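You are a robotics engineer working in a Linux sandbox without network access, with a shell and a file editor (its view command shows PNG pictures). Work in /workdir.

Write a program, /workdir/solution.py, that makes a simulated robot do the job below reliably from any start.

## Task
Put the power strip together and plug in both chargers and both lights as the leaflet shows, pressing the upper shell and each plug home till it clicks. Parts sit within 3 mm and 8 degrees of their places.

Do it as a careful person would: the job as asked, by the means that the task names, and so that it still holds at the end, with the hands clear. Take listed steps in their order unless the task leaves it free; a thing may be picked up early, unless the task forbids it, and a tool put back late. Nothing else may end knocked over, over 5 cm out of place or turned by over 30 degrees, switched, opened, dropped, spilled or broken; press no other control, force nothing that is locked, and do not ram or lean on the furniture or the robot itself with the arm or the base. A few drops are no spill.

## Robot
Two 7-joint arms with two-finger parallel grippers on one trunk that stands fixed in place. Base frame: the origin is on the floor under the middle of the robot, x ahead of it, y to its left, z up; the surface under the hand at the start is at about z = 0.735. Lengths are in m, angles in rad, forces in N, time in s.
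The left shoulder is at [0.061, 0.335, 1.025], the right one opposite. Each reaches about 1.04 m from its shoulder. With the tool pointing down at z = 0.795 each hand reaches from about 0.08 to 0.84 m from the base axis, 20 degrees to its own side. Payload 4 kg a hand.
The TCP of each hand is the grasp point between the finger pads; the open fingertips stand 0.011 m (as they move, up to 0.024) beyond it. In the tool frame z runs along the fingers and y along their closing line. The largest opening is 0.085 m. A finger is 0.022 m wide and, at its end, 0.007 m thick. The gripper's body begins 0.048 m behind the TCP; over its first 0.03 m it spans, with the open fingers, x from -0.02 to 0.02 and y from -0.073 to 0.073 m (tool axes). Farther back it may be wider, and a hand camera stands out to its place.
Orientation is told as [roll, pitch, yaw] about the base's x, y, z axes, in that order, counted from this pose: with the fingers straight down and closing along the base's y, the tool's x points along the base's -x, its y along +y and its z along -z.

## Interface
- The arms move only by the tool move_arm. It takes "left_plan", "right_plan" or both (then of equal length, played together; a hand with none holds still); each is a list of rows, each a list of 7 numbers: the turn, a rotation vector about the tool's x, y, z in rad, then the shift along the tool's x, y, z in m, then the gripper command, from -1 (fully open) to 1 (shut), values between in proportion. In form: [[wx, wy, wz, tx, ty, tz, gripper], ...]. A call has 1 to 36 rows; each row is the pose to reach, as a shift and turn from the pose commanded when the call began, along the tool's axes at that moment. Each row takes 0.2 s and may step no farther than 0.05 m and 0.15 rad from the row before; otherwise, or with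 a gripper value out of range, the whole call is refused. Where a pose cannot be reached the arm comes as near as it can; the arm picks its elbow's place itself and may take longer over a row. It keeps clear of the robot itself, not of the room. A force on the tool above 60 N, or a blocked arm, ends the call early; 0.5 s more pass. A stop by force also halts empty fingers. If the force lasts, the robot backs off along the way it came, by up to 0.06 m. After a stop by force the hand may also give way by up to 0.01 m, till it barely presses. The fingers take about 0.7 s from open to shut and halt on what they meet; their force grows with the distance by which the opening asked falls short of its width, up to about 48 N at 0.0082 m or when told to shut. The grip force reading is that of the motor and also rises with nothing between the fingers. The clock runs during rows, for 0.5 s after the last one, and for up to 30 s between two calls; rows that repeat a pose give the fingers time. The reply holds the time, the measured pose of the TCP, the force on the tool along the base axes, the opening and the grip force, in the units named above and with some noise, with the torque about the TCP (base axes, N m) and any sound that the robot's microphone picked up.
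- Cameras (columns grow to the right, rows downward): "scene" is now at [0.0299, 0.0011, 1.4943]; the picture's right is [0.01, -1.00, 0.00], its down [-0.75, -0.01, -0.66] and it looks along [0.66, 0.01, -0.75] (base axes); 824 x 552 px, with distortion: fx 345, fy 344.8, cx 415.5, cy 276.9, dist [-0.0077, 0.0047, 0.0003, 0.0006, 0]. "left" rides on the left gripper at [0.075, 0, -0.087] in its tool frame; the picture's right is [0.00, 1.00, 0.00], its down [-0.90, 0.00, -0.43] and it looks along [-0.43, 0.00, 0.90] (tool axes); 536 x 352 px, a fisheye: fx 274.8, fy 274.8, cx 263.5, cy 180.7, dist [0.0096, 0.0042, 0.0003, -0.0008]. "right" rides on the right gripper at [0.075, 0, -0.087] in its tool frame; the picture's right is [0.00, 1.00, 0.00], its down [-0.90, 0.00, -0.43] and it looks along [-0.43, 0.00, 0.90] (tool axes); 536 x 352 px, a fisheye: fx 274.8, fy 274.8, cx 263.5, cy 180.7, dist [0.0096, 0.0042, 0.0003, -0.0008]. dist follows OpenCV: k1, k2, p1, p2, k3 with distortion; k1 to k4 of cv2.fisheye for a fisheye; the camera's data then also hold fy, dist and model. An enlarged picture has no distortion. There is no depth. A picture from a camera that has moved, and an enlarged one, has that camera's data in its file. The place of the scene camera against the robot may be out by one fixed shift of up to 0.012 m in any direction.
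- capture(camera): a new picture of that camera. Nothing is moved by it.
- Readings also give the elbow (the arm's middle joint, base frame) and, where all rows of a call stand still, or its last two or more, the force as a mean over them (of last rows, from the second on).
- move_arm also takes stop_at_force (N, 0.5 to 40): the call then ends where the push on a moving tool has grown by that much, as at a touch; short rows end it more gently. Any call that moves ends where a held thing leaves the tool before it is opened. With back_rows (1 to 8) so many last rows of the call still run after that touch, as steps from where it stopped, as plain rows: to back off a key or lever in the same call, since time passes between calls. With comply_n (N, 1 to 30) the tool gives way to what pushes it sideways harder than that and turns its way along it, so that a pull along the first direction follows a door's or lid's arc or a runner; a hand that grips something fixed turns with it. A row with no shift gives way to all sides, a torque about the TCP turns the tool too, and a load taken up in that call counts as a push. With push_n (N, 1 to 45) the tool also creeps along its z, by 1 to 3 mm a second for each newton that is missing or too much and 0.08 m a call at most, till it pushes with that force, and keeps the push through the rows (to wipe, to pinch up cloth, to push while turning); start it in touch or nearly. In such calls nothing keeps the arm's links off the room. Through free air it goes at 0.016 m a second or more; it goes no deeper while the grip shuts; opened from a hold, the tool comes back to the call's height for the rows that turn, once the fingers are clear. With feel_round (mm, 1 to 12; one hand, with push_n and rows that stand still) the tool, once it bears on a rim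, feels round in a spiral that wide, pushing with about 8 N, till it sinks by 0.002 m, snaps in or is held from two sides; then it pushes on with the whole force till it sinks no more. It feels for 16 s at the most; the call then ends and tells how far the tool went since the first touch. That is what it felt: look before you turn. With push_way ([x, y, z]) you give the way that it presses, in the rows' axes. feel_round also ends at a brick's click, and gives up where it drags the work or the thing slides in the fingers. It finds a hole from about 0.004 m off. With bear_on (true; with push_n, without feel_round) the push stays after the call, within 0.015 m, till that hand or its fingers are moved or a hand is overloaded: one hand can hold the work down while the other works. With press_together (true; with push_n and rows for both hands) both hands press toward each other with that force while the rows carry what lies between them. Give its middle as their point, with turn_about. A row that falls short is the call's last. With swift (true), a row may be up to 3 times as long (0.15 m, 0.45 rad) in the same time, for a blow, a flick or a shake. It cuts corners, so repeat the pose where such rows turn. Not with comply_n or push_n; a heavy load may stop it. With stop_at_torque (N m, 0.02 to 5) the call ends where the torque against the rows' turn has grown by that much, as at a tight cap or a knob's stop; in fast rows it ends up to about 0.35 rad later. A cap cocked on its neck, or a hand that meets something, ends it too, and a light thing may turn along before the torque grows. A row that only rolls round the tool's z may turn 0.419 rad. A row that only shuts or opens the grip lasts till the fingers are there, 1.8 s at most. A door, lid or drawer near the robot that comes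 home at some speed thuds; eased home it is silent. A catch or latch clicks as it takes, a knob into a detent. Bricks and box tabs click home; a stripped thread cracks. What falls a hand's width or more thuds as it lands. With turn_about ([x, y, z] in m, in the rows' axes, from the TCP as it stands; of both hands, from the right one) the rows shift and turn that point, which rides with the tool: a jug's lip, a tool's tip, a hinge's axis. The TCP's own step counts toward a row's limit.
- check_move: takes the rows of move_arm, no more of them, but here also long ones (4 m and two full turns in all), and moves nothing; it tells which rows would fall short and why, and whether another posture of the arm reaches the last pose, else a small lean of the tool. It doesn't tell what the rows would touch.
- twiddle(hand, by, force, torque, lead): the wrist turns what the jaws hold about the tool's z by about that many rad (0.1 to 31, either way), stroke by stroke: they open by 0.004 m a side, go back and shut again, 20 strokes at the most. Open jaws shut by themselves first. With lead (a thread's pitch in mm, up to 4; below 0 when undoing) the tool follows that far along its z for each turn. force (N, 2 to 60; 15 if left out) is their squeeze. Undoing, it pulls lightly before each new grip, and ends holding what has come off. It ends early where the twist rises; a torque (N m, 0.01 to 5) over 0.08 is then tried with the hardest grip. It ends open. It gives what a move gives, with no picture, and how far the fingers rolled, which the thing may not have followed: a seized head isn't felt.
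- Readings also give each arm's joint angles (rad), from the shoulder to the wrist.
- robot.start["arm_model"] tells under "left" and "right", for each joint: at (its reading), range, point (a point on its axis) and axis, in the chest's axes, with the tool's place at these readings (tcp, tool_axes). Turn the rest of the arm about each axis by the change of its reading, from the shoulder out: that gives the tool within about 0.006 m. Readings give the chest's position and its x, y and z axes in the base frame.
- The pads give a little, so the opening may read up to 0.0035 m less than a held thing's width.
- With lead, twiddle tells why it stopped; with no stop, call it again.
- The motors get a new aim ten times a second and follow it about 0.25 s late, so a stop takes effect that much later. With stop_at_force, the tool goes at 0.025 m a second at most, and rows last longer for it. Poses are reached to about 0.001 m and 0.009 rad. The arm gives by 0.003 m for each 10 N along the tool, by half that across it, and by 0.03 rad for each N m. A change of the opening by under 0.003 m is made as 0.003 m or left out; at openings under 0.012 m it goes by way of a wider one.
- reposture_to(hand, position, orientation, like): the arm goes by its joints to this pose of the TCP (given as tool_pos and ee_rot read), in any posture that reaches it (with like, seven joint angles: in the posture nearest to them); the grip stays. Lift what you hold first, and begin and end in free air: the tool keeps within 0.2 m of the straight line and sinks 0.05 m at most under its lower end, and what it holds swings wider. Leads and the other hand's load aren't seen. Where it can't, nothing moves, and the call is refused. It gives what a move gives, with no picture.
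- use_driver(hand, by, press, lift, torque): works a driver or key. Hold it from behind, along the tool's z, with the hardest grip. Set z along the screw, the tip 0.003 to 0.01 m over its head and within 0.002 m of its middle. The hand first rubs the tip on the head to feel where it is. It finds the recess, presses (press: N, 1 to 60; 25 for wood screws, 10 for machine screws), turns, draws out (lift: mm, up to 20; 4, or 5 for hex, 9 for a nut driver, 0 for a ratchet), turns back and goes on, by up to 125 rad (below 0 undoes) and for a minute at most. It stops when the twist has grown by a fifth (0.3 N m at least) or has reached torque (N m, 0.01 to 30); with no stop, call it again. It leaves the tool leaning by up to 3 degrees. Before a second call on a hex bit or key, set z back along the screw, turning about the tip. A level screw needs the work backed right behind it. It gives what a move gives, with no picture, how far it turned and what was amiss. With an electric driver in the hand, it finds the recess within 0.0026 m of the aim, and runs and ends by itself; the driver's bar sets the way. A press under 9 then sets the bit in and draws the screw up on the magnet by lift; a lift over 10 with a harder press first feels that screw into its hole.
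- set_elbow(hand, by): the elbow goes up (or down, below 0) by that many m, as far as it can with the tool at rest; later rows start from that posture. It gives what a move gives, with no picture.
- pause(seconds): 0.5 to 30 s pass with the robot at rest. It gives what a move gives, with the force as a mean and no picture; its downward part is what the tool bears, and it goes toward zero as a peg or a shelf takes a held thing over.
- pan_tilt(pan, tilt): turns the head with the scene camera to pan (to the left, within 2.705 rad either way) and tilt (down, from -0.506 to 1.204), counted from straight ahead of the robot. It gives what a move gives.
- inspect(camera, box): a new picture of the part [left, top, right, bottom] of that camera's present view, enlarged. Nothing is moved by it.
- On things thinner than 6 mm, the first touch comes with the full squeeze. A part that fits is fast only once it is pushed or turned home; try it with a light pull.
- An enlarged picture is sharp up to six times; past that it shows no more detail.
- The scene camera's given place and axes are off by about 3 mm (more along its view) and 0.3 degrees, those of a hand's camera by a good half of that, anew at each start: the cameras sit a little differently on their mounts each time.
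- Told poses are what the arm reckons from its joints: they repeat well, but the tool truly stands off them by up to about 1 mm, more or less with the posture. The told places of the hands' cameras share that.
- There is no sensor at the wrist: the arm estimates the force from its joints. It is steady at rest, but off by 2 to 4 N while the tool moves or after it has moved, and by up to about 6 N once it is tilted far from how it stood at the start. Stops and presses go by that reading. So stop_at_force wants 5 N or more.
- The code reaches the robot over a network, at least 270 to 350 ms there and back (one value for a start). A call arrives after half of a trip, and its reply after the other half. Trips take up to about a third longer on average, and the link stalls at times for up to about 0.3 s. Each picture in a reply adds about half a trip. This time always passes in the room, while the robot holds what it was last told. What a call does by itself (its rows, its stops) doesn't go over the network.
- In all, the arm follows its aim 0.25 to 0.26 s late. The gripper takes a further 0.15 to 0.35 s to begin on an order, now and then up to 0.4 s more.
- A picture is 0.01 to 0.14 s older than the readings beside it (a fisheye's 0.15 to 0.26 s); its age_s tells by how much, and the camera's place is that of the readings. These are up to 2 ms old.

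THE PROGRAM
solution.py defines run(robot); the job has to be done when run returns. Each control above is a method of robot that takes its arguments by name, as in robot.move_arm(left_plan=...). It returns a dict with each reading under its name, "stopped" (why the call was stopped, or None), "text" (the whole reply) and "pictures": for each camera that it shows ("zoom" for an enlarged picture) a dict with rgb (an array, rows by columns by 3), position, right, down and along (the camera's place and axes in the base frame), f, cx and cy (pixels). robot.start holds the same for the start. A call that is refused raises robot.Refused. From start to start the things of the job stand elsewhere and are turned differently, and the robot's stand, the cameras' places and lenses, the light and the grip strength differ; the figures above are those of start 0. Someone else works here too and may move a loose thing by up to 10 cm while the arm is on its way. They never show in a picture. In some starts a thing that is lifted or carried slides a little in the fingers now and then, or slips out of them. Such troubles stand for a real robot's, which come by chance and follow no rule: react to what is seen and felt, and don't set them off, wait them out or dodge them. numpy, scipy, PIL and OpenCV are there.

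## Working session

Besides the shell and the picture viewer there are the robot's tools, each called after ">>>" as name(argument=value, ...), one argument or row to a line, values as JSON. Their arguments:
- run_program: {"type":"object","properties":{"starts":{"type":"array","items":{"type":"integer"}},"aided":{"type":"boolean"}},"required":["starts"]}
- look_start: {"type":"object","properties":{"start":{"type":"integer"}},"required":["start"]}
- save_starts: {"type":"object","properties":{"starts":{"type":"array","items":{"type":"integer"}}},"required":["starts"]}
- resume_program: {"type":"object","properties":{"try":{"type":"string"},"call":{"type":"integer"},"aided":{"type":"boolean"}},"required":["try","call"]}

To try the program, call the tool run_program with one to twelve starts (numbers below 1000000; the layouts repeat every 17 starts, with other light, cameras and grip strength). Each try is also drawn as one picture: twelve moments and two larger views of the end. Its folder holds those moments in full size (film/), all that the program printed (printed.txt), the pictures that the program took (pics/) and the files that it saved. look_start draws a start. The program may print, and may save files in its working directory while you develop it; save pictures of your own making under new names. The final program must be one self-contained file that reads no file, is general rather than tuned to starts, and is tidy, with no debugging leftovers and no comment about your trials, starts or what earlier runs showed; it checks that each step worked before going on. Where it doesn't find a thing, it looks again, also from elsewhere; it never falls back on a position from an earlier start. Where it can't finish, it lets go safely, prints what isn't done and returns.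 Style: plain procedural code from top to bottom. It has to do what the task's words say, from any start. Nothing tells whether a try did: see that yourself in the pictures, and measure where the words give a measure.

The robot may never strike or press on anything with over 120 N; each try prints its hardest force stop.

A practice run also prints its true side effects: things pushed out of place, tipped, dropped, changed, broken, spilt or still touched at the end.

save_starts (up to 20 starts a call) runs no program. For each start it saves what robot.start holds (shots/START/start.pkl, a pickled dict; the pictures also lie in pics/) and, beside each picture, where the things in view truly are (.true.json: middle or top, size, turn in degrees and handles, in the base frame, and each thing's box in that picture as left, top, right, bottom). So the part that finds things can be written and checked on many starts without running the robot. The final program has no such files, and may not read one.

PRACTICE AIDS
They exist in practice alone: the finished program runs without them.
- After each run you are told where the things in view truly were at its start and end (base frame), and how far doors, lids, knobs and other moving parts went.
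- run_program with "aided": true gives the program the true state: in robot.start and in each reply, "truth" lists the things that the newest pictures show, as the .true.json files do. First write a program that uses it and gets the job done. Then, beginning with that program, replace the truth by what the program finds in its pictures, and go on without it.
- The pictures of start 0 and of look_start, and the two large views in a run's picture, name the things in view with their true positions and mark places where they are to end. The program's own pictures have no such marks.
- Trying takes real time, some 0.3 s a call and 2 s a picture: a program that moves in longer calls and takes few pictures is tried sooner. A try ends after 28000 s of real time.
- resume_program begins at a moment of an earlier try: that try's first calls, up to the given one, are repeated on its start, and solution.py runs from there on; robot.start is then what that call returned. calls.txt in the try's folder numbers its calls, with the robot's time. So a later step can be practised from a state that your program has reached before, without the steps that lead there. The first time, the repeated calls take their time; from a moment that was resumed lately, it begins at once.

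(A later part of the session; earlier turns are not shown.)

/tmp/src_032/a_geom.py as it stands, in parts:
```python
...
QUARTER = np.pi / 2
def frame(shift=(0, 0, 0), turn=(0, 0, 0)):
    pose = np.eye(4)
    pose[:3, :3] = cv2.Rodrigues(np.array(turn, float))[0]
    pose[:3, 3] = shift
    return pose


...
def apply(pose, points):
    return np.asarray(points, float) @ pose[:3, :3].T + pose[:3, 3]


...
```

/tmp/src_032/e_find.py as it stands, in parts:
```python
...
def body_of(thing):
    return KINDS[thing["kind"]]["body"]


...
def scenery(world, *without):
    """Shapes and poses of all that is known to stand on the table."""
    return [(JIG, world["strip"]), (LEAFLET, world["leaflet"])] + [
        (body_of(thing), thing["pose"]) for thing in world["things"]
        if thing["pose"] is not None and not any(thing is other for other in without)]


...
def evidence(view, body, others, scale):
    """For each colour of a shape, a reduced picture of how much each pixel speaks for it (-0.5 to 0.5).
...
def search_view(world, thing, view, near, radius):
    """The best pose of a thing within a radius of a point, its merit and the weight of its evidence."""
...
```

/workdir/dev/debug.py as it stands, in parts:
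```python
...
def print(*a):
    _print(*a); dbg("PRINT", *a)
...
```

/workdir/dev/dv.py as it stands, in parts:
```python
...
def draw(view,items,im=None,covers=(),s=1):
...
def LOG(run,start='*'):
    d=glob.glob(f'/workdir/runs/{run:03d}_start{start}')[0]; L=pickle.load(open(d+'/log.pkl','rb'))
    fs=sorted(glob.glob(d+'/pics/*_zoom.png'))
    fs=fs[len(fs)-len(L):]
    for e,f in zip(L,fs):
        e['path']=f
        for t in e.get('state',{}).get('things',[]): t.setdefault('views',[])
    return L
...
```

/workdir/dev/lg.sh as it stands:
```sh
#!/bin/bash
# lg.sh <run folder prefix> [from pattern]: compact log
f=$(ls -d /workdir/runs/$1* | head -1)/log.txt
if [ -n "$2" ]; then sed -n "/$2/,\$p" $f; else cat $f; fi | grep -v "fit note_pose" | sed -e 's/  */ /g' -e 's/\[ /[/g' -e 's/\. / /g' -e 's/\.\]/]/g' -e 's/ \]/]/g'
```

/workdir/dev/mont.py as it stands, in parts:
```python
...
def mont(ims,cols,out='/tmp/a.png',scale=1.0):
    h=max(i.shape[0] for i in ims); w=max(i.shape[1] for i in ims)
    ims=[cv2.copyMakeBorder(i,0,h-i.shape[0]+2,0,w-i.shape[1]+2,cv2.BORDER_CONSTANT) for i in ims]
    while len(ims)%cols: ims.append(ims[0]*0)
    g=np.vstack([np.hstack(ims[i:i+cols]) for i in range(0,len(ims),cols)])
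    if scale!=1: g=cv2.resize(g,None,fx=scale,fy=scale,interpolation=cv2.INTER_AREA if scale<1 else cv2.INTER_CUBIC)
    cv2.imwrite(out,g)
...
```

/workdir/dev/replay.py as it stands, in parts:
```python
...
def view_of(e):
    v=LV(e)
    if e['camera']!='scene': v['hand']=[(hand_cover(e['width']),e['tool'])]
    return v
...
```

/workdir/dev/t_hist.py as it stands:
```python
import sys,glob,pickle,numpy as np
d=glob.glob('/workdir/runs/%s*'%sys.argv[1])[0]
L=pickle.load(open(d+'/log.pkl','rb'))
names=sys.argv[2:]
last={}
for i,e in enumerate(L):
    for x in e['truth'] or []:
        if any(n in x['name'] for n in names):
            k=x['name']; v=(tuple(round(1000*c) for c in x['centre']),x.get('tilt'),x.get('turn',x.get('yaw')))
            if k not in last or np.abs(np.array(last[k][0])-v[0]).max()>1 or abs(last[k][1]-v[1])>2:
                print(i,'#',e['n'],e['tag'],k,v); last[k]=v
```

```bash
cd /workdir && dev/lg.sh 033_start71 "#286 " | grep -v "fit judge" | head -75 | cut -c1-150; grep -c DOUBT runs/02[7-9]*/log.txt runs/03*/log.txt | grep -v ":0"
```

```text
 #286 pic 87 left f 296 arm_error
 fit arm_error JIG d [1.1 0.1 -0.1] deg [0 -0.1 -0.1] sc 0.50 sup 38
 #287 t776 l [610.1 151.1 836.9] e [-0.1 0.3 -0.2] [-3 0 -3] F [-1 1 -2] w54.1 33N 
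 #288 t778 l [610.6 150.6 820.7] e [0.4 -0.2 -0.3] [-3 0 -3] F [0 1 -2] w54.1 33N 8.0 
 #289 t783 l [610.8 150.2 786.9] e [0.6 -0.6 6.9] [4 -1 -2] F [0 0 0] w54.1 32N 8.0 STOP row 21 (left hand): touch; the 
 #290 t785 l [610.9 150.3 786.6] e [0.5 -0.3 3.5] [5 -1 -2] F [-1 0 6] w54.1 33N 
 #291 t787 l [611.2 150.2 786.4] e [0.8 -0.1 8.5] [8 -1 -2] F [-3 1 12] w54.1 32N 
 #292 t789 l [611.8 150 786.4] e [1.8 -0.1 13.7] [6 -3 -4] F [-5 2 20] w54.1 32N 
 #293 t790 l [611.7 149.9 786.3] e [2.5 -0.3 16.6] [2 -5 -3] F [-6 1 25] w54.1 32N 
 #294 t792 l [610.7 150.5 786.8] e [0.5 -0.3 0.5] [2 -3 -1] F [1 -2 -1] w54.1 32N 
 #295 t794 l [611.4 150.2 786.3] e [0.6 0.1 5.2] [2 -3 -2] F [-2 0 8] w54.1 32N 
 #296 t796 l [611.7 150.1 786.1] e [1 0.4 10.2] [2 -3 -4] F [-4 1 16] w54.1 32N 
 #297 t798 l [611.8 150 786] e [1.8 0.4 15.3] [0 -5 -4] F [-7 2 22] w54.1 32N 
 #298 t800 l [611.8 150.1 785.4] e [3.1 0.4 19.9] [-3 -10 -4] F [-6 3 29] w54.1 32N 
 #299 t802 l [611.6 149.8 781] e [4.1 -0.3 20.7] [-5 -10 -4] F [-6 3 32] w54.1 33N 
 #300 t804 l [611.1 149.9 776.5] e [4.7 -0.5 21.4] [-5 -16 -1] F [-4 1 32] w54.1 32N 
 #301 t806 l [610.6 150.6 776.9] e [0.4 -0.2 0.4] [-1 -2 -1] F [2 -1 0] w54.1 40N 
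 #302 t808 l [610.2 151.1 776.3] e [0 0.3 -0.2] [-1 -2 -1] F [-1 0 -1] w61.1 0N 
 #303 t810 l [610.3 150.9 821.4] e [0.1 0.1 -0.1] [-1 -3 -1] F [0 0 -1] w61.1 0N 
PRINT Trouble: the upper shell isn't home
 #304 t813 l [380.2 478.8 1000.9] e [0.2 -1.2 0.9] [5 4 -1] F [-1 0 -1] w61.1 0N 
== upper shell (call 304)
 #305 t817 l [575.3 52 936.6] e [1.3 -0.6 0.2] [0 3 3] F [-1 0 -1] w85.1 0N 
 #306 pic 88 left f 423 look_closely
 LOOK upper shell True [610.6 89.1 765.1] tilt 0 /1 err [0.6 0.1 -0.9] 68.2s
 #307 t852 l [662.9 97.1 945.2] e [0.4 0.3 0.2] [-4 2 -2] F [-1 -1 -2] w85.1 0N 
 #308 pic 89 left f 462 look_closely
 AGREED 2 moved 0.1 mm 0.00 rad
 LOOK upper shell True [610.6 89.2 765] tilt 0 /1 err [0.6 0.2 -1] 71.8s
 #309 t886 l [610 90.6 830.6] e [0.7 0.7 0.1] [5 -2 0] F [0 0 0] w39.7 0N 
 #310 pic 90 left f 287 arm_error
 fit arm_error JIG d [1 -0 -0] deg [-0 -0 -0.2] sc 0.54 sup 97
 #311 t888 l [610.8 89.8 830.7] e [0.3 -0.3 0.2] [8 -2 5] F [0 0 0] w39.7 0N 
 #312 t891 l [611.5 89.9 802.6] e [1 -0.2 5.2] [-1 -3 5] F [-2 1 6] w39.7 1N 8.0 
 #313 t894 l [611.7 89.2 802.6] e [1.7 -1 10.4] [-4 -4 -2] F [-4 1 15] w36.0 4N 
 #314 t896 l [612 88.5 802.3] e [2.8 -1.8 15.3] [-4 -4 -2] F [-5 1 21] w36.0 4N 
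 #315 t898 l [611.9 87.9 802.2] e [3.9 -2.5 20.4] [-4 -7 -2] F [-5 1 28] w36.5 5N 
 #316 t899 l [612 87.4 801.9] e [5.1 -3.1 25.3] [-6 -9 -8] F [-6 1 34] w36.8 6N 
 #317 t901 l [611.9 86.7 801.7] e [6.3 -3.9 30.3] [-6 -14 -8] F [-7 2 41] w37.6 9N 
 #318 t904 l [615.7 85 791.2] e [11.7 -5.9 24.3] [-8 -40 -7] F [7 -4 29] w58.4 16N 
 #319 t907 l [611.2 88.7 795.6] e [0.7 -1.4 4.4] [-3 -3 -4] F [-1 0 5] w52.5 0N 
 #320 t908 l [610.1 90.1 811.8] e [-0.4 -0 -33.6] [-1 0 -2] F [-2 -1 -1] w29.1 0N STOP row 3 (left hand): the held thing left the tool; the commanded 
PRINT Trouble: the left hand was stopped: stopped in row 3 (left hand): the held thing left the tool; the commanded pose is now the measured one
 #321 t909 l [609.7 90.2 815.4] e [-0.4 0.1 -0.2] [-1 -2 0] F [-1 -1 -1] w39.7 0N 
 #322 t913 l [380.4 480 1000.3] e [0.4 0 0.3] [2 0 -3] F [-1 0 -1] w39.7 0N 
== upper shell (call 322)
 #323 t916 l [573.7 51.8 945] e [0.1 -0.1 0.2] [3 -3 0] F [-1 0 0] w84.8 0N 
 #324 pic 91 left f 423 look_closely
 LOOK upper shell True [611.2 89.2 765.5] tilt 0 /1 err [0.2 0.2 -0.5] 65.4s
 #325 t952 l [663.5 97 945.6] e [0.4 0.1 0.3] [0 0 -2] F [0 0 -1] w84.8 0N 
 #326 pic 92 left f 462 look_closely
 AGREED 2 moved 0.0 mm 0.00 rad
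 LOOK upper shell True [611 89.4 765.6] tilt 0 /1 err [0 0.4 -0.4] 57.2s
 #327 t986 l [609.3 90.3 830.2] e [0 0.4 -0.3] [4 0 2] F [-1 0 -1] w39.2 0N 
 #328 pic 93 left f 285 arm_error
 fit arm_error JIG d [1.1 -0.1 0.1] deg [-0 -0.1 -0.2] sc 0.54 sup 98
 #329 t988 l [610.5 90 831.3] e [-0.1 -0.1 0.9] [-3 1 -2] F [-1 0 -1] w39.2 0N 
 #330 t992 l [610.8 90 802.8] e [0.2 -0.1 5.3] [-1 1 -2] F [-1 1 1] w39.2 0N 8.0 STOP row 10 (left hand): touch; the 
 #331 t994 l [611.3 89.6 802.5] e [0.7 -0.7 4.9] [-1 -1 -2] F [-2 2 6] w39.7 2N 
 #332 t995 l [611.4 89.3 802.2] e [1.2 -1.4 9.8] [-3 -2 2] F [-3 2 15] w40.0 3N 
 #333 t998 l [611.4 88.8 802.2] e [1.8 -2.3 15] [-6 -4 3] F [-4 0 21] w37.1 4N 
 #334 t1000 l [611.7 88.6 801.9] e [2.8 -2.6 19.9] [-6 -6 6] F [-6 1 28] w37.6 6N 
 #335 t1002 l [611.7 88.5 801.7] e [4.1 -2.9 24.9] [-6 -8 6] F [-6 0 34] w38.1 8N 
 #336 t1004 l [611.3 87.7 801.4] e [4.9 -3.8 29.8] [-4 -10 2] F [-8 2 41] w38.7 9N 
 #337 t1006 l [609.5 86.4 800.9] e [4.8 -5.6 33.1] [-4 -17 0] F [-10 1 48] w39.2 12N 
 #338 t1009 l [610.9 88.1 803.3] e [0.3 -2 2.4] [-8 1 -6] F [-1 -2 3] w35.2 0N 
 #339 t1010 l [610.5 90.4 825.5] e [-0.1 0.3 -20] [-1 -1 -4] F [0 0 0] w39.2 1N STOP row 3 (left hand): the held thing left the tool; the commanded po
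PRINT Trouble: the left hand was stopped: stopped in row 3 (left hand): the held thing left the tool; the commanded pose is now the measured one
 #340 t1014 l [379.7 479.9 1000] e [-0.3 -0.1 0] [1 -4 0] F [-1 0 0] w39.2 0N 
== upper shell (call 340)
 #341 t1018 l [573.7 52 945.1] e [-0.4 -0.1 -0.3] [2 -2 -1] F [0 0 -2] w85.1 0N 
 #342 pic 94 left f 423 look_closely
 LOOK upper shell True [611.8 89.2 765.2] tilt 0 /1 err [-0.2 0.2 -0.8] 64.9s
 #343 t1053 l [663.7 97 945.1] e [-0 0.1 0.1] [-2 2 -2] F [-1 1 -1] w85.1 0N 
 #344 pic 95 left f 464 look_closely
runs/027_start60/log.txt:6
runs/033_start71/log.txt:2
```

```bash
cd /workdir && dev/lg.sh 033_start73 "INJECT rocker" | grep -v "fit judge" | head -60 | cut -c1-150; python3 dev/t_hist.py 033_start73 breaker rocker
```

```text
INJECT rocker module 3/4 [610 116 824]
PRINT Trouble: the rocker module was dropped for practice
 #96 t205 l [381.6 480.5 1000.4] e [1.6 0.5 0.4] [-2 3 -3] F [-2 -1 2] w50.0 0N 
== rocker module (call 96)
 #97 pic 29 scene f 1365 scene_views
 #98 pic 30 scene f 1253 scene_views
 SURVEY rocker module NONE flat
 SURVEYED 3.2s
 #99 t212 l [559.1 106.3 923.8] e [1 -0.4 0.4] [-2 2 -4] F [-2 -2 -2] w84.8 0N 
 #100 pic 31 left f 317 find_again
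 #101 t219 l [548.4 282.2 841.3] e [-0.5 0.3 0.2] [-1 4 -2] F [0 -3 0] w84.8 0N 
 #102 pic 32 left f 686 look_closely
 LOOK rocker module False [551.1 288.1 757.9] tilt 76 /57 err [-58.9 173.1 -7.1] 0.9s
PRINT Trouble: the rocker module isn't where it was
 #103 t223 l [379.6 480.4 1000.3] e [-0.4 0.4 0.3] [-1 1 1] F [-2 -2 -2] w84.8 0N 
== rocker module (call 103)
 #104 pic 33 scene f 1365 scene_views
 #105 pic 34 scene f 1253 scene_views
 SURVEY rocker module NONE 
 SURVEYED 3.2s
 #106 t230 l [577.3 294.8 922.9] e [0.1 -0.5 -0.5] [3 -1 -1] F [0 0 1] w84.8 0N 
 #107 pic 35 left f 376 find_again
 #108 t233 l [558.7 107.1 923.9] e [0.6 0.4 0.5] [-1 1 -3] F [-1 -2 1] w84.8 0N 
 #109 pic 36 left f 317 find_again
 #110 t239 l [548.6 284 840.5] e [-0.3 0.6 -0.3] [-3 6 4] F [0 -2 -1] w84.8 0N 
 #111 pic 37 left f 686 look_closely
 LOOK rocker module False [551.1 289.6 757.7] tilt 77 /57 err [-58.9 174.6 -7.3] 0.9s
PRINT Trouble: the rocker module isn't where it was
 #112 t243 l [379.5 480.2 1000.1] e [-0.5 0.2 0.1] [-1 -2 -3] F [1 -2 0] w84.8 0N 
== rocker module (call 112)
 #113 pic 38 scene f 1365 scene_views
 #114 pic 39 scene f 1253 scene_views
 SURVEY rocker module NONE 
 SURVEYED 3.5s
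 #115 t250 l [577.5 295.2 922.7] e [0.3 -0.1 -0.7] [3 4 -3] F [0 -2 1] w84.8 0N 
 #116 pic 40 left f 374 find_again
 #117 t255 l [558.7 106.4 923.5] e [0.6 -0.3 0.1] [-1 -1 3] F [-1 -1 0] w84.8 0N 
 #118 pic 41 left f 317 find_again
 #119 t262 l [721.3 117.9 837.8] e [0 0.1 -0.1] [2 4 -1] F [-1 -1 1] w84.8 0N 
 #120 pic 42 left f 722 look_closely
 LOOK rocker module False [744.7 114.1 757.8] tilt 79 /57 err [134.7 -0.9 -7.2] 0.2s
PRINT Trouble: the rocker module isn't where it was
 #121 t267 l [379.4 480.4 999.1] e [-0.6 0.4 -0.9] [-4 -4 5] F [-1 -3 -1] w84.8 0N 
== rocker module (call 121)
 #122 pic 43 scene f 1365 scene_views
 #123 pic 44 scene f 1253 scene_views
 SURVEY rocker module NONE 
 SURVEYED 3.2s
 #124 t275 l [765.6 138.7 928.9] e [0 -0.2 -0] [-3 -1 0] F [-1 -1 -1] w84.8 0N 
 #125 pic 45 left f 379 find_again
 #126 t280 l [815 -35.2 818.8] e [-0.3 -0.1 -0.5] [-2 2 0] F [0 -1 2] w84.8 0N 
 #127 pic 46 left f 674 look_closely
 LOOK rocker module True [857.2 -7.4 751.1] tilt 180 /57 err [247.2 -122.4 -13.9] flat 1.8s
 #128 t284 l [813.7 14.7 819.7] e [0.5 -0.1 -0.6] [2 1 -1] F [0 -3 1] w84.8 0N 
 #129 pic 47 left f 1087 look_closely
 AGREED 2 moved 5.0 mm 3.13 rad
 LOOK rocker module True [858.1 -8.3 746.3] tilt 176 /57 err [248.1 -123.3 -18.7] 1.7s
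 #130 t292 l [379.1 480.2 999.8] e [-0.9 0.2 -0.2] [-4 -1 1] F [0 -3 1] w84.8 0N 
 #131 t295 r [610.3 -21.3 826.5] e [0 -0.2 -0.7] [0 0 -1] F [2 1 -2] w85.3 0N 
 #132 pic 48 right f 323 arm_error
0 # 3 get_bearings overload breaker ((580, 295, 760), 0, -84.0)
0 # 3 get_bearings rocker module ((590, 230, 761), 0, -95.0)
18 # 61 scene_views overload breaker ((585, 264, 760), 0, -84.0)
25 # 80 look_at_load overload breaker ((611, 143, 804), 0, -90.0)
27 # 87 seated overload breaker ((610, 143, 764), 0, -90.0)
29 # 97 scene_views rocker module ((610, 115, 765), 57, -90.0)
```

```bash
cd /workdir && python3 dev/ov.py 33 73 2 0.9 29r 31r && cat dev/ov.py | head -40
```

```text
# ov.py run start cols scale pic... : overlays of the fits recorded for pictures
exec(open('/workdir/dev/dv.py').read())
def body_named(n): return KINDS[n]['body'] if n in KINDS else globals()[n]
def overlay(e,raw=False):
    v=LV(e); 
    if e['camera']!='scene': v['hand']=[(hand_cover(e['width']),e['tool'])]
    last={}
    for who,name,p0,p in e['fits']: last[name]=p
    im=cv2.imread(e['path'])
    if not raw: im=draw(v,[(body_named(n),p) for n,p in last.items()],im,covers_in(v,[]))
    cv2.putText(im,f"#{e['n']} {e['tag']}",(4,16),0,0.5,(255,255,255),1)
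    return im
if __name__=='__main__':
    L=LOG(int(sys.argv[1]),sys.argv[2])
    mont([overlay(L[int(a.rstrip('r'))],a.endswith('r')) for a in sys.argv[5:]],int(sys.argv[3]),scale=float(sys.argv[4]))
```

View /tmp/a.png

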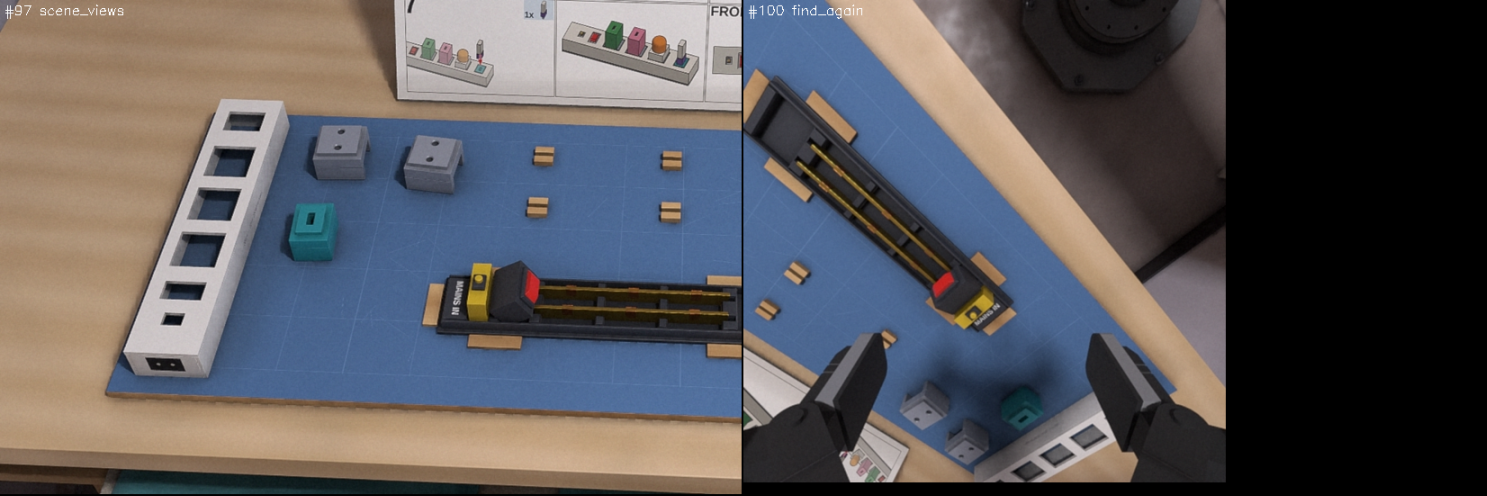

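```bash
cd /workdir && cat dev/dv.py dev/t_reg.py; sed -n 1,220p src/c_fit.py | grep -n "def \|^[A-Z_]* =" 
```

```text
import os
os.environ['OMP_NUM_THREADS']='1'; os.environ['OPENBLAS_NUM_THREADS']='1'
import sys,json,glob
sys.path.insert(0,'/workdir/dev')
for _f in [os.path.basename(p)[:-3] for p in sorted(glob.glob('/workdir/src/*.py'))]:
    import os
    if os.path.exists(f'/workdir/src/{_f}.py'): exec(open(f'/workdir/src/{_f}.py').read())
from pic import load
from mont import mont
np.set_printoptions(precision=2,suppress=True,linewidth=170)
def V(run,n,err=np.eye(4)):
    return make_view(load(glob.glob(f'/workdir/runs/{run:03d}_*/pics/{n:03d}_zoom.png')[0]),err)
def draw(view,items,im=None,covers=(),s=1):
    if im is None: im=cv2.resize(view['image'][:,:,::-1].astype(np.uint8),None,fx=s,fy=s,interpolation=cv2.INTER_CUBIC)
    for body,pose in items:
        pc=inv(view['pose'])@pose
        m=outline(body,pc,view,covers,6/s)
        for u,k in zip(m['pixels'],m['kinds']):
            u=(u+0.5)*s-0.5
            cv2.circle(im,(int(round(u[0]*8)),int(round(u[1]*8))),7,[(0,255,255),(0,255,0),(0,0,255)][k],-1,cv2.LINE_AA,3)
    return im
def six(x): return frame(x[:3],np.array(x[3:6])/100)
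def fit_dims(make,dims,dspread,views,place,spread,rounds=(2,1.2,0.8,0.6,0.5),verbose=True,covers=None):
    """fit dimension dict together with pose numbers"""
    from scipy.spatial import cKDTree
    names=list(dspread); n=len(spread)
    sp=np.r_[spread,[dspread[k] for k in names]]; x=np.zeros(len(sp))
    def body(x):
        d=dict(dims); d.update({k:dims[k]+x[n+i] for i,k in enumerate(names)}); return make(**d),d
    def curves(b,x,v,spc):
        m=outline(b,place(x[:n],v),v,covers(v) if covers else (),spc); return m['pixels'],m['normals'],m
    for reach in rounds:
        b,d=body(x); Q=[]
        for v in views:
            px,nm,m=curves(b,x,v,4); sc=m['scale']; off,st=edges_near(m,int(max(3,reach*sc)))
            w=st*np.exp(-0.5*(off/(0.5*reach*sc))**2); c=w.argmax(1); i=np.arange(len(c))
            ok=w[i,c]>0.02; Q.append((px[ok],nm[ok],off[i,c][ok],w[i,c][ok],sc))
        def res(x):
            b,_=body(x); out=[]
            for v,(p0,n0,off,w,sc) in zip(views,Q):
                px,nm,_=curves(b,x,v,1.0)
                _,j=cKDTree(np.c_[px,8*nm]).query(np.c_[p0,8*n0])
                sg=np.sign((nm[j]*n0).sum(1))
                out.append(((p0+off[:,None]*n0-px[j])*nm[j]).sum(1)*sg/sc)
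            return np.concatenate(out)
        r=res(x); J=np.stack([(res(x+0.05*e)-r)/0.05 for e in np.eye(len(x))],1)
        w=np.concatenate([q[3] for q in Q])*(np.abs(J).max(1)<6)/0.3**2
        H=J.T@(J*w[:,None])+np.diag(sp**-2.); x=x-np.linalg.solve(H,J.T@(w*r)+x/sp**2)
    b,d=body(x); sd=np.sqrt(np.diag(np.linalg.inv(H)))
    if verbose: print('rms',np.sqrt((w*r*r).sum()/w.sum()).round(3),'x',x[:n],' '.join(f'{k}={d[k]:.2f}({sd[n+i]:.2f})' for i,k in enumerate(names)))
    return b,x[:n],d
import pickle
def LOG(run,start='*'):
    d=glob.glob(f'/workdir/runs/{run:03d}_start{start}')[0]; L=pickle.load(open(d+'/log.pkl','rb'))
    fs=sorted(glob.glob(d+'/pics/*_zoom.png'))
    fs=fs[len(fs)-len(L):]
    for e,f in zip(L,fs):
        e['path']=f
        for t in e.get('state',{}).get('things',[]): t.setdefault('views',[])
    return L
def LV(e,err=None):
    v=make_view(load(e['path']),e['err'] if err is None else err,e['cast']); v['tool']=e['tool']; v['width']=e['width']; return v

def SV(start): return LOG(7 if start<9 else 8,start)
# t_reg.py close|survey run:start... : prints only bad results
exec(open('/workdir/dev/replay.py').read().split("if __name__")[0])
def bad(t,e,lim):
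    s=vs_truth(t,e)
    m=re.match(r'err \[(.*)\] tilt (\d+)/(\d+)',s)
    if not m: return s
    err=np.linalg.norm([float(x) for x in m[1].split()])
    return s if err>lim or abs(int(m[2])-int(m[3]))>2*lim else None
mode=sys.argv[1]; n=0; t0=time.time()
if mode=='close':
    for name,e in entries(sys.argv[2:],'look_closely'):
        w=copy.deepcopy(e['state']); v=view_of(e); enlarge=lambda *a,**k: v; n+=1
        who,kind,p0,_=e['fits'][0]
        t=min([t for t in w['things'] if t['kind']==kind and t['pose'] is not None],key=lambda t:off_by(t['pose'],p0)[0])
        try:
            look_closely(w,e['camera'],t)
            if bad(t,e,3): print(squeeze(f"{name} {kind} {bad(t,e,3)}"))
        except Trouble as x: print(name,'TROUBLE',x)
else:
    for a in sys.argv[2:]:
        p=a.split(':'); L=LOG(int(p[0]),p[1])
        idx=[i for i,e in enumerate(L) if e['tag']=='scene_views'][::2]
        for i in idx:
            if len(p)>2 and str(i) not in p[2].split(','): continue
            if i<3:
                w=copy.deepcopy(L[9]['state'])
                for t in w['things']: t.update(pose=None); t.pop('last',None)
            else: w=copy.deepcopy(L[i]['state'])
            vs=[LV(L[j],w['scene']['mount_error']) for j in (i,i+1)]; n+=1
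            before={id(t):t['pose'] for t in w['things']}; survey(w,vs); e=dict(truth=(L[i]['truth'] or [])+(L[i+1]['truth'] or []))
            for t in w['things']:
                if (t['pose'] is None or t['pose'] is not before[id(t)]) and bad(t,e,7): print(squeeze(f"{a}:{i} {t['kind']} {bad(t,e,7)}"))
print(mode,n,'cases %.0fs'%(time.time()-t0))
7:PALETTE = {
21:COLOURS = list(PALETTE)
22:BOARD_COLOUR = np.array([0.77, 1.0, 1.365])
23:GLARE = 235.0
24:EDGE_STRENGTH = 4.0
25:CHANCE_SCORE = np.array([0.08, 0.2, 0.12])
28:def colour_table():
40:COLOUR_TABLE = colour_table()
43:def chroma(rgb):
48:def likeness(rgb, colour):
54:def told_pose(picture):
59:def make_view(picture, mount_error=np.eye(4), cast=(1, 1, 1)):
67:def project(view, points):
72:def in_picture(view, pixels, margin=4):
80:def shape_lines(body, pose, view):
84:    def add(starts, ends, inner, colour, kind, owner):
106:def outline(body, pose, view, covers=(), spacing=5):
137:def rarity(normals):
144:def edges_near(marks, reach):
168:def fit_edges(body, views, place, spread, covers=None, reaches=(4, 1.5, 0.8), spacing=5):
206:def search_step(slopes, offsets, scores, spread, x, reach):
```

```bash
cd /workdir && sed -n 1,220p src/c_fit.py; ls runs | tr '\n' ' '; df -h /workdir | tail -1
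```

```text
# ---------------------------------------------------------------------------
# Colours and pictures.
# ---------------------------------------------------------------------------

# Each colour: a tolerance and a chain of points in the plane of log(red / green) and log(blue / green).
PALETTE = {
    "blue": (0.05, [(-0.32, 0.33), (-0.22, 0.28), (-0.15, 0.27)]),
    "grey": (0.05, [(-0.03, 0.18), (0.03, 0.08), (0.08, -0.02), (0.01, 0.0)]),
    "wood": (0.05, [(0.21, -0.17), (0.14, -0.22), (0.26, -0.29), (0.33, -0.38)]),
    "teal": (0.10, [(-1.25, 0.1), (-0.85, 0.14), (-0.5, 0.08), (-0.33, 0.04)]),
    "green": (0.09, [(-0.2, -0.15), (-0.33, -0.2), (-0.6, -0.2), (-0.65, -0.45), (-0.3, -0.4)]),
    "pink": (0.06, [(0.19, 0.08), (0.27, 0.12), (0.5, 0.19), (0.58, 0.24), (0.55, 0.08)]),
    "purple": (0.10, [(0.3, 0.45), (0.4, 0.58), (0.45, 0.75)]),
    "red": (0.15, [(0.9, -0.03), (1.3, -0.08), (1.7, -0.1)]),
    "yellow": (0.07, [(0.15, -0.6), (0.2, -0.9), (0.22, -1.35)]),
    "orange": (0.06, [(0.3, -0.58), (0.48, -0.85), (0.56, -1.05), (0.63, -0.7), (0.48, -0.36)]),
    "steel": (0.3, [(-0.1, 0.2), (0.3, -0.3)]),
    "brass": (0.12, [(-0.15, -0.1), (-0.05, -0.45), (0.2, -0.65), (0.3, -1.1), (0.6, -0.8)]),
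}
COLOURS = list(PALETTE)
BOARD_COLOUR = np.array([0.77, 1.0, 1.365])
GLARE = 235.0
EDGE_STRENGTH = 4.0
CHANCE_SCORE = np.array([0.08, 0.2, 0.12])


def colour_table():
    grid = np.stack(np.meshgrid(*[np.arange(-200, 200) / 100] * 2, indexing="ij"), -1)
    layers = []
    for tolerance, chain in PALETTE.values():
        least = np.inf
        for a, b in zip(np.array(chain[:-1]), np.array(chain[1:])):
            share = np.clip((grid - a) @ (b - a) / ((b - a) @ (b - a)), 0, 1)
            least = np.minimum(least, np.linalg.norm(grid - a - share[..., None] * (b - a), axis=-1))
        layers.append(1 / (1 + (least / (1.4 * tolerance)) ** 4))
    return np.array(layers, np.float32)


COLOUR_TABLE = colour_table()


def chroma(rgb):
    logs = np.log(rgb + 8)
    return logs[..., ::2] - logs[..., 1:2]


def likeness(rgb, colour):
    """From 0 to 1, how well pixels match a colour (a name, or numbers into COLOURS)."""
    cell = np.clip(np.rint(chroma(rgb) * 100) + 200, 0, 399).astype(int)
    return COLOUR_TABLE[COLOURS.index(colour) if isinstance(colour, str) else colour, cell[..., 0], cell[..., 1]]


def told_pose(picture):
    turn = Rotation.from_matrix(np.array([picture["right"], picture["down"], picture["along"]]).T).as_rotvec()
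    return frame(1000 * np.array(picture["position"]), turn)


def make_view(picture, mount_error=np.eye(4), cast=(1, 1, 1)):
    """An enlarged picture, ready for fitting."""
    told = told_pose(picture)
    image = cv2.GaussianBlur(np.asarray(picture["rgb"], np.float32) / np.float32(cast), (0, 0), 0.9)
    return dict(image=image, told=told, pose=told @ mount_error, f=picture["f"], hand=[],
                centre=np.array([picture["cx"], picture["cy"]]))


def project(view, points):
    """Pixels of points given in the camera's frame."""
    return points[..., :2] / np.maximum(points[..., 2:], 1.0) * view["f"] + view["centre"]


def in_picture(view, pixels, margin=4):
    return ((pixels >= margin) & (pixels < np.array(view["image"].shape[1::-1]) - 1 - margin)).all(-1)


# ---------------------------------------------------------------------------
# Fitting shapes to the edges in pictures.
# ---------------------------------------------------------------------------

def shape_lines(body, pose, view):
    """Rows of: start, end, a point on the material's side, colour, kind of edge and owning solid."""
    eye, rows = inv(pose)[:3, 3], []

    def add(starts, ends, inner, colour, kind, owner):
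        rows.append(np.hstack([starts, ends, np.broadcast_to(inner, starts.shape),
                               np.tile((COLOURS.index(colour), kind, owner), (len(starts), 1))]))

    for index, solid in enumerate(body["solids"]):
        if not solid["colour"]:
            continue
        pixels = project(view, apply(pose, solid["skin"])).astype(np.float32)
        rim = solid["skin"][cv2.convexHull(pixels, returnPoints=False)[:, 0]]
        add(rim, np.roll(rim, 1, 0), solid["middle"], solid["colour"],
            CREASE if solid["colour"] == "steel" else BORDER, index)
        if not solid["radius"] and not solid["round"]:
            facing = np.sign(eye - solid["middle"]) * (np.abs(eye - solid["middle"]) > 1.05 * solid["half"] + 4)
            for axis in np.eye(3):
                if np.count_nonzero(facing * (1 - axis)) == 2:
                    ends = solid["middle"] + solid["half"] * (facing * (1 - axis) + [[-1], [1]] * axis)
                    add(ends[:1], ends[1:], solid["middle"], solid["colour"], CREASE, index)
    for points, colour in body["holes"]:
        add(points, np.roll(points, 1, 0), 1.2 * points - 0.2 * points.mean(0), colour, HOLE, -1)
    return np.vstack(rows)


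def outline(body, pose, view, covers=(), spacing=5):
    """Points along the shape's visible edges, with their pixels, outward normals, colours and kinds.

    The pose of the shape, and of the things that may cover it, is given in the camera's frame.
    """
    lines = shape_lines(body, pose, view)
    ends = project(view, apply(pose, lines[:, :6].reshape(-1, 2, 3)))
    lengths = np.clip(np.linalg.norm(ends[:, 1] - ends[:, 0], axis=1), 1e-6, 3000)
    run = np.cumsum(lengths)
    marks = np.arange(spacing / 2, run[-1], spacing)
    which = np.searchsorted(run, marks)
    lines, share = lines[which], (run[which] - marks) / lengths[which]
    points = lines[:, :3] + share[:, None] * (lines[:, 3:6] - lines[:, :3])
    seen = apply(pose, points)
    pixels = project(view, seen)
    normals = unit(ends[which, 1] - ends[which, 0])[:, ::-1] * (1, -1)
    normals *= np.sign(((pixels - project(view, apply(pose, lines[:, 6:9]))) * normals).sum(1))[:, None]
    colours, kinds, owners = lines[:, 9:].T.astype(int)
    keep = (seen[:, 2] > 20) & in_picture(view, pixels) & ~hidden_by(body, pose, np.zeros(3), seen, owners)
    for cover, cover_pose, grow in covers:
        keep &= ~hidden_by(cover, cover_pose, np.zeros(3), seen, grow=grow)
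    for index, solid in enumerate(body["solids"]):
        if solid["colour"]:
            alike = (kinds == BORDER) & (owners != index) & (colours == COLOURS.index(solid["colour"]))
            if alike.any():
                kinds[alike & hidden_by(dict(solids=[solid]), pose, np.zeros(3), 3 * seen)] = CREASE
    scale = view["f"] / np.median(seen[keep, 2]) if keep.any() else 1.0
    return dict(points=points[keep], pixels=pixels[keep], normals=normals[keep], colours=colours[keep],
                kinds=kinds[keep], scale=scale, view=view)


def rarity(normals):
    """Weights that let the few points on a long thing's ends count beside the many on its sides."""
    some = normals[::1 + len(normals) // 300]
    weights = np.maximum(((normals @ some.T) ** 4).mean(1, keepdims=True), 0.03) ** -0.7
    return weights / weights.mean()


def edges_near(marks, reach):
    """Offsets along the normals, and scores, of the likeliest edges within so many pixels of an outline."""
    steps = np.arange(-reach - 4, reach + 5, dtype=np.float32)
    normals, profile = marks["normals"], 0
    for aside in (-2, 0, 2):
        grid = (marks["pixels"] + aside * normals[:, ::-1] * (1, -1))[:, None] + steps[:, None] * normals[:, None]
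        profile = profile + cv2.remap(marks["view"]["image"], grid.astype(np.float32), None, cv2.INTER_LINEAR,
                                      borderMode=cv2.BORDER_REPLICATE) / 3
    level = 16 * np.sqrt(profile + 8)
    slope = np.linalg.norm(level[:, 4:-2] - level[:, 2:-4], axis=2)
    before, here, after = slope[:, :-2], slope[:, 1:-1], slope[:, 2:]
    offsets = steps[4:-4] + 0.5 * (before - after) / np.minimum(before - 2 * here + after, -1e-6)
    scores = np.where((here >= before) & (here > after) & (here > EDGE_STRENGTH), here / (here + 3 * EDGE_STRENGTH), 0)
    alike = likeness(profile, marks["colours"][:, None])
    inside, outside = np.maximum(alike[:, :-8], alike[:, 2:-6]), np.minimum(alike[:, 8:], alike[:, 6:-2])
    darker = level[:, 1:-7].sum(2) > level[:, 7:-1].sum(2)
    kinds = marks["kinds"][:, None]
    scores = scores * (0.1 + 0.9 * inside) * np.select(
        [kinds == BORDER, kinds == CREASE], [1 - 0.6 * outside, 0.15 + 0.6 * outside], 0.2 + 0.8 * darker)
    best = np.argsort(-scores, axis=1)[:, :4]
    scores = np.take_along_axis(scores, best, 1)
    return np.where(scores > 0, np.take_along_axis(offsets, best, 1), 1e3), scores


def fit_edges(body, views, place, spread, covers=None, reaches=(4, 1.5, 0.8), spacing=5):
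    """Finds the numbers x for which the shape, at place(x, view) in the camera's frame, lies on the edges.

    spread tells how far each number may be from zero beforehand. Returns x, the mean edge score along
    the visible outline, and the length of outline that the pictures bear out less the length they belie.
    """
    spread = np.array(spread, float)
    x = np.zeros(len(spread))
    for reach in reaches:
        slopes, offsets, scores, scales, chances = [], [], [], [], []
        for view in views:
            marks = outline(body, place(x, view), view, covers(view) if covers else (), spacing)
            if len(marks["points"]) < 5:
                continue
            shifted = [project(view, apply(place(x + 1e-3 * step, view), marks["points"])) for step in np.eye(len(x))]
            slopes.append((((np.array(shifted) - marks["pixels"]) * marks["normals"]).sum(2) / 1e-3).T)
            found = edges_near(marks, int(max(3, reach * marks["scale"])))
            shares = rarity(marks["normals"])
            offsets.append(found[0])
            scores.append(shares * found[1])
            scales.append(np.full(shares.shape, marks["scale"]))
            chances.append(shares * CHANCE_SCORE[marks["kinds"], None])
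        if not slopes:
            return x, 0.0, 0.0
        slopes, offsets, scores, scales, chances = map(np.vstack, (slopes, offsets, scores, scales, chances))
        step = search_step(slopes / scales, offsets / scales, scores, spread, x, reach) if reach > 1.9 else 0 * x
        for width in (0.25, 0.2, 0.15, 0.15):
            misses = offsets - (slopes @ step)[:, None]
            weights = scores * np.exp(-0.5 * (misses / np.maximum(width * min(reach, 3) * scales, 1.0)) ** 2)
            choice = weights.argmax(1)[:, None]
            offset, weight = np.take_along_axis(offsets, choice, 1), np.take_along_axis(weights, choice, 1)
            trust = weight / (1.5 + 0.2 * scales) ** 2
            normal = slopes.T @ (slopes * trust) + np.diag(spread ** -2)
            step = np.linalg.solve(normal, (slopes.T @ (trust * offset))[:, 0] - x / spread ** 2)
        x = x + step
    return x, weight.mean(), ((weight - chances) * spacing / scales).sum()


def search_step(slopes, offsets, scores, spread, x, reach):
    """A random search for the step that brings most of the outline near good edges."""
    dice = np.random.default_rng(0)
    some = dice.permutation(len(slopes))[:250]
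    slopes, offsets, scores = slopes[some], offsets[some], scores[some]
    scatter = np.linalg.inv(slopes.T @ slopes / len(slopes) / (0.35 * reach) ** 2 + np.diag(spread ** -2))
    root, kept = np.linalg.cholesky(scatter), np.zeros((1, len(x)))
    for count, size, width in ((600, 1.0, 0.2), (300, 0.4, 0.15), (300, 0.2, 0.1)):
        steps = kept[dice.integers(len(kept), size=count)] + size * dice.normal(size=(count, len(x))) @ root.T
        steps = np.vstack([kept, steps])
        misses = (offsets - (steps @ slopes.T)[..., None]) / (width * reach)
        worth = (scores / (1 + misses ** 2)).max(2).mean(1) - 0.002 * (((x + steps) / spread) ** 2).sum(1)
        kept = steps[np.argsort(-worth)[:10]]
    return kept[0]

002_start8 004_start8 005_start13 006_start7 007_start0 007_start1 007_start2 007_start3 007_start4 007_start5 007_start6 007_start7 007_start8 008_start10 008_start11 008_start12 008_start13 008_start14 008_start15 008_start16 008_start9 009_start0 010_start0 011_start0 012_start0 013_start0 013_start8 014_start13 014_start16 014_start2 014_start3 014_start6 014_start8 015_start2 016_start2 017_start18 017_start19 017_start21 017_start22 017_start23 017_start24 017_start26 017_start27 017_start28 017_start29 017_start31 017_start32 018_start34 018_start35 018_start36 018_start37 018_start38 018_start39 019_start40 019_start41 019_start42 019_start43 019_start44 019_start45 020_start40 020_start42 020_start44 020_start45 021_start46 021_start47 021_start48 021_start49 021_start50 021_start51 021_start52 021_start53 021_start54 021_start55 022_start46 022_start50 022_start55 023_start46 024_start46 025_start56 025_start57 026_start40 026_start42 026_start45 027_start58 027_start59 027_start60 027_start61 027_start62 027_start63 027_start64 027_start65 027_start66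 027_start67 027_start68 027_start69 028_start66 029_start40 029_start41 029_start44 029_start45 030_start42 030_start43 030_start45 030_start47 031_start63 031_start65 032_start40 032_start52 032_start55 032_start61 033_start70 033_start71 033_start72 033_start73 033_start74 033_start75 /dev/vda        252G  3.2G   78G   4% /
```

```bash
cd /workdir && cat dev/replay.py | head -40; cat > /tmp/t73.py <<'EOF'
exec(open('/workdir/dev/replay.py').read().split("if __name__")[0])
L=LOG(33,73)
_blobs=blobs
def blobs(*a):
    r=_blobs(*a); print('blobs',[(p.round(),b) for p,b in r]); return r
_judge=judge
def judge(t,p,*a,**k):
    r=_judge(t,p,*a,**k); print('  ',apply(p,body_of(t)['middle']).round(), round(np.degrees(np.arccos(p[2,2]))),'->',apply(r[0],body_of(t)['middle']).round(),round(np.degrees(np.arccos(r[0][2,2]))),'%.2f %.0f'%r[1:]); return r
for i in (29,31):
    e=L[i]; w=copy.deepcopy(e['state']); v=view_of(e)
    t=[t for t in w['things'] if t['kind']=='rocker module'][0]
    if i==29: r=search_view(w,t,v,apply(w["strip"], (0, 90, 15)), 560)
    else: r=search_view(w,t,v,apply(w["strip"], (-100, -20, 15)), 200)
    print(r[1:])
EOF
python3 /tmp/t73.py
```

```text
# replay.py TAG run:start[:pic,pic]... : runs the looking function again on logged pictures
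exec(open('/workdir/dev/dv.py').read())
import time,copy
NAMES={'contact bar':'brass contact bar','green charger':'green travel charger','pink charger':'pink travel charger','night light':'orange night light','stick lamp':'purple stick lamp'}
def view_of(e):
    v=LV(e)
    if e['camera']!='scene': v['hand']=[(hand_cover(e['width']),e['tool'])]
    return v
def vs_truth(t,e):
    if t['pose'] is None: return 'NONE'
    c=centre_of(t); tilt=np.degrees(np.arccos(np.clip(t['pose'][2,2],-1,1)))
    cand=[x for x in e['truth'] or [] if x['name']==NAMES.get(t['kind'],t['kind'])]
    if not cand: return f"{c.round(1)} tilt {tilt:.0f}"
    b=min(cand,key=lambda x:np.linalg.norm(1000*np.array(x['centre'])-c))
    return f"err {(c-1000*np.array(b['centre'])).round(1)} tilt {tilt:.0f}/{b['tilt']}"
FITS=[]
_fp=fit_pose
def fit_pose(body,pose,views,spread,others=(),reaches=(4,1.5,.8),axes=np.eye(4),**k):
    r=_fp(body,pose,views,spread,others,reaches,axes,**k)
    d=axes[:3,:3].T@(apply(r[0],body['middle'])-apply(pose,body['middle']))
    FITS.append(f"d{d.round(1)} r{np.degrees(axes[:3,:3].T@turn_of(r[0]@inv(pose))).round().astype(int)} {r[1]:.2f}/{r[2]:.0f}")
    return r
def entries(args,tag):
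    for a in args:
        p=a.split(':'); L=LOG(int(p[0]),p[1])
        for i,e in enumerate(L):
            if e['tag']==tag and (len(p)<3 or str(i) in p[2].split(',')): yield f"{p[0]}:{p[1]}:{i}",e
def squeeze(s): return re.sub(r'\[ ','[',re.sub(' +',' ',s))
if __name__=='__main__':
    tag=sys.argv[1]; ims=[]
    for name,e in entries(sys.argv[2:],tag):
        w=copy.deepcopy(e['state']); v=view_of(e); enlarge=lambda *a,**k: v; FITS.clear(); h=e['camera']; t0=time.time()
        try:
            if tag=='look_at_load':
                t=w[h]['load']; look_at_load(w,h); print(squeeze(f"{name} {t['kind']} {vs_truth(t,e)} | "+' | '.join(FITS)))
            if tag=='look_closely':
                who,kind,p0,_=e['fits'][0]
                t=min([t for t in w['things'] if t['kind']==kind and t['pose'] is not None],key=lambda t:off_by(t['pose'],p0)[0])
                look_closely(w,h,t); print(squeeze(f"{name} {t['kind']} {vs_truth(t,e)} {t['flat']} {len(FITS)} fits {time.time()-t0:.1f}s"))
            ims.append(draw(v,[(body_of(t),t['pose'])],cv2.imread(e['path']),covers_in(v,[])))
blobs [(array([591., 319.]), array([383, 199,  11,  22], dtype=int32))]
blobs [(array([591., 319.]), array([383, 199,  11,  22], dtype=int32)), (array([577., 294.]), array([375, 191,   8,   5], dtype=int32))]
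(0.0, 0.0)
blobs [(array([221., 315.]), array([165, 238,  19,  21], dtype=int32))]
blobs [(array([221., 315.]), array([165, 238,  19,  21], dtype=int32)), (array([153., 398.]), array([116, 300,   9,  29], dtype=int32)), (array([386., 392.]), array([300, 293,   9,  33], dtype=int32)), (array([144., 442.]), array([109, 340,   9,  16], dtype=int32)), (array([433., 394.]), array([337, 307,   8,   7], dtype=int32))]
   [746. 113. 760.] 96 -> [745. 113. 760.] 96 0.53 4
   [738. 114. 760.] 180 -> [738. 116. 761.] 179 0.58 7
   [747. 113. 759.] 90 -> [747. 116. 760.] 90 0.56 7
   [745. 117. 760.] 0 -> [744. 117. 759.] 1 0.57 6
   [739. 115. 767.] 90 -> [737. 116. 766.] 90 0.59 6
   [744. 116. 762.] 154 -> [744. 119. 763.] 154 0.59 6
   [742. 112. 767.] 90 -> [742. 114. 768.] 90 0.54 4
   [752. 124. 764.] 90 -> [752. 126. 764.] 90 0.53 6
   [743. 113. 765.] 57 -> [742. 115. 766.] 57 0.52 4
   [745. 118. 764.] 90 -> [745. 119. 764.] 90 0.55 6
   [740. 118. 767.] 120 -> [739. 120. 768.] 119 0.42 3
   [734. 114. 770.] 117 -> [733. 113. 768.] 115 0.55 5
   [735. 115. 767.] 120 -> [734. 116. 767.] 119 0.52 3
   [738. 113. 767.] 60 -> [737. 115. 766.] 60 0.42 2
   [735. 109. 770.] 63 -> [734. 109. 768.] 63 0.57 6
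   [738. 108. 767.] 60 -> [738. 110. 768.] 61 0.50 4
   [737. 114. 767.] 141 -> [736. 116. 768.] 140 0.47 3
   [747. 121. 762.] 26 -> [746. 123. 761.] 27 0.48 4
   [741. 112. 765.] 57 -> [739. 112. 764.] 57 0.62 6
   [552. 290. 759.] 79 -> [551. 288. 758.] 77 0.57 9
   [744. 115. 767.] 90 -> [743. 116. 766.] 91 0.47 5
   [739. 113. 765.] 30 -> [738. 114. 764.] 30 0.54 4
   [553. 278. 767.] 90 -> [555. 278. 767.] 90 0.63 7
   [550. 273. 770.] 63 -> [552. 273. 770.] 64 0.41 3
   [551. 288. 758.] 77 -> [551. 288. 758.] 76 0.54 9
   [556. 282. 756.] 104 -> [557. 282. 756.] 105 0.28 2
(np.float64(0.5374539877650696), np.float64(9.066502107022057))
```

```bash
cd /workdir && cat > /tmp/t73b.py <<'EOF'
exec(open('/workdir/dev/replay.py').read().split("if __name__")[0])
L=LOG(33,73); ims=[]
for i,box in ((29,(480,230,680,380)),(31,(150,240,330,380))):
    e=L[i]; w=copy.deepcopy(e['state']); v=view_of(e)
    t=[t for t in w['things'] if t['kind']=='rocker module'][0]
    lay=evidence(v,body_of(t),scenery(w,t),1.0)
    x0,y0,x1,y1=box
    pose=frame((610,115,765))@frame(turn=(np.radians(57),0,0))@frame(turn=(0,0,-QUARTER))@frame(-body_of(t)['middle'])
    im=draw(v,[(body_of(t),pose)])
    print(judge(t,pose,[v],scenery(w,t),(4,4,4,10,10,10),(5,2,1))[1:], body_of(t)['middle'])
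    ims+= [cv2.resize(a[y0:y1,x0:x1],(500,380)) for a in [im]+[cv2.cvtColor(np.uint8((l+0.5)*255),cv2.COLOR_GRAY2BGR) for l in lay.values()]]
mont(ims,3)
EOF
python3 /tmp/t73b.py
```

```text
(np.float64(0.7637366990681769), np.float64(41.27594699469617)) [ 0.   0.  17.4]
(np.float64(0.7224825261542283), np.float64(34.528860724002534)) [ 0.   0.  17.4]
```

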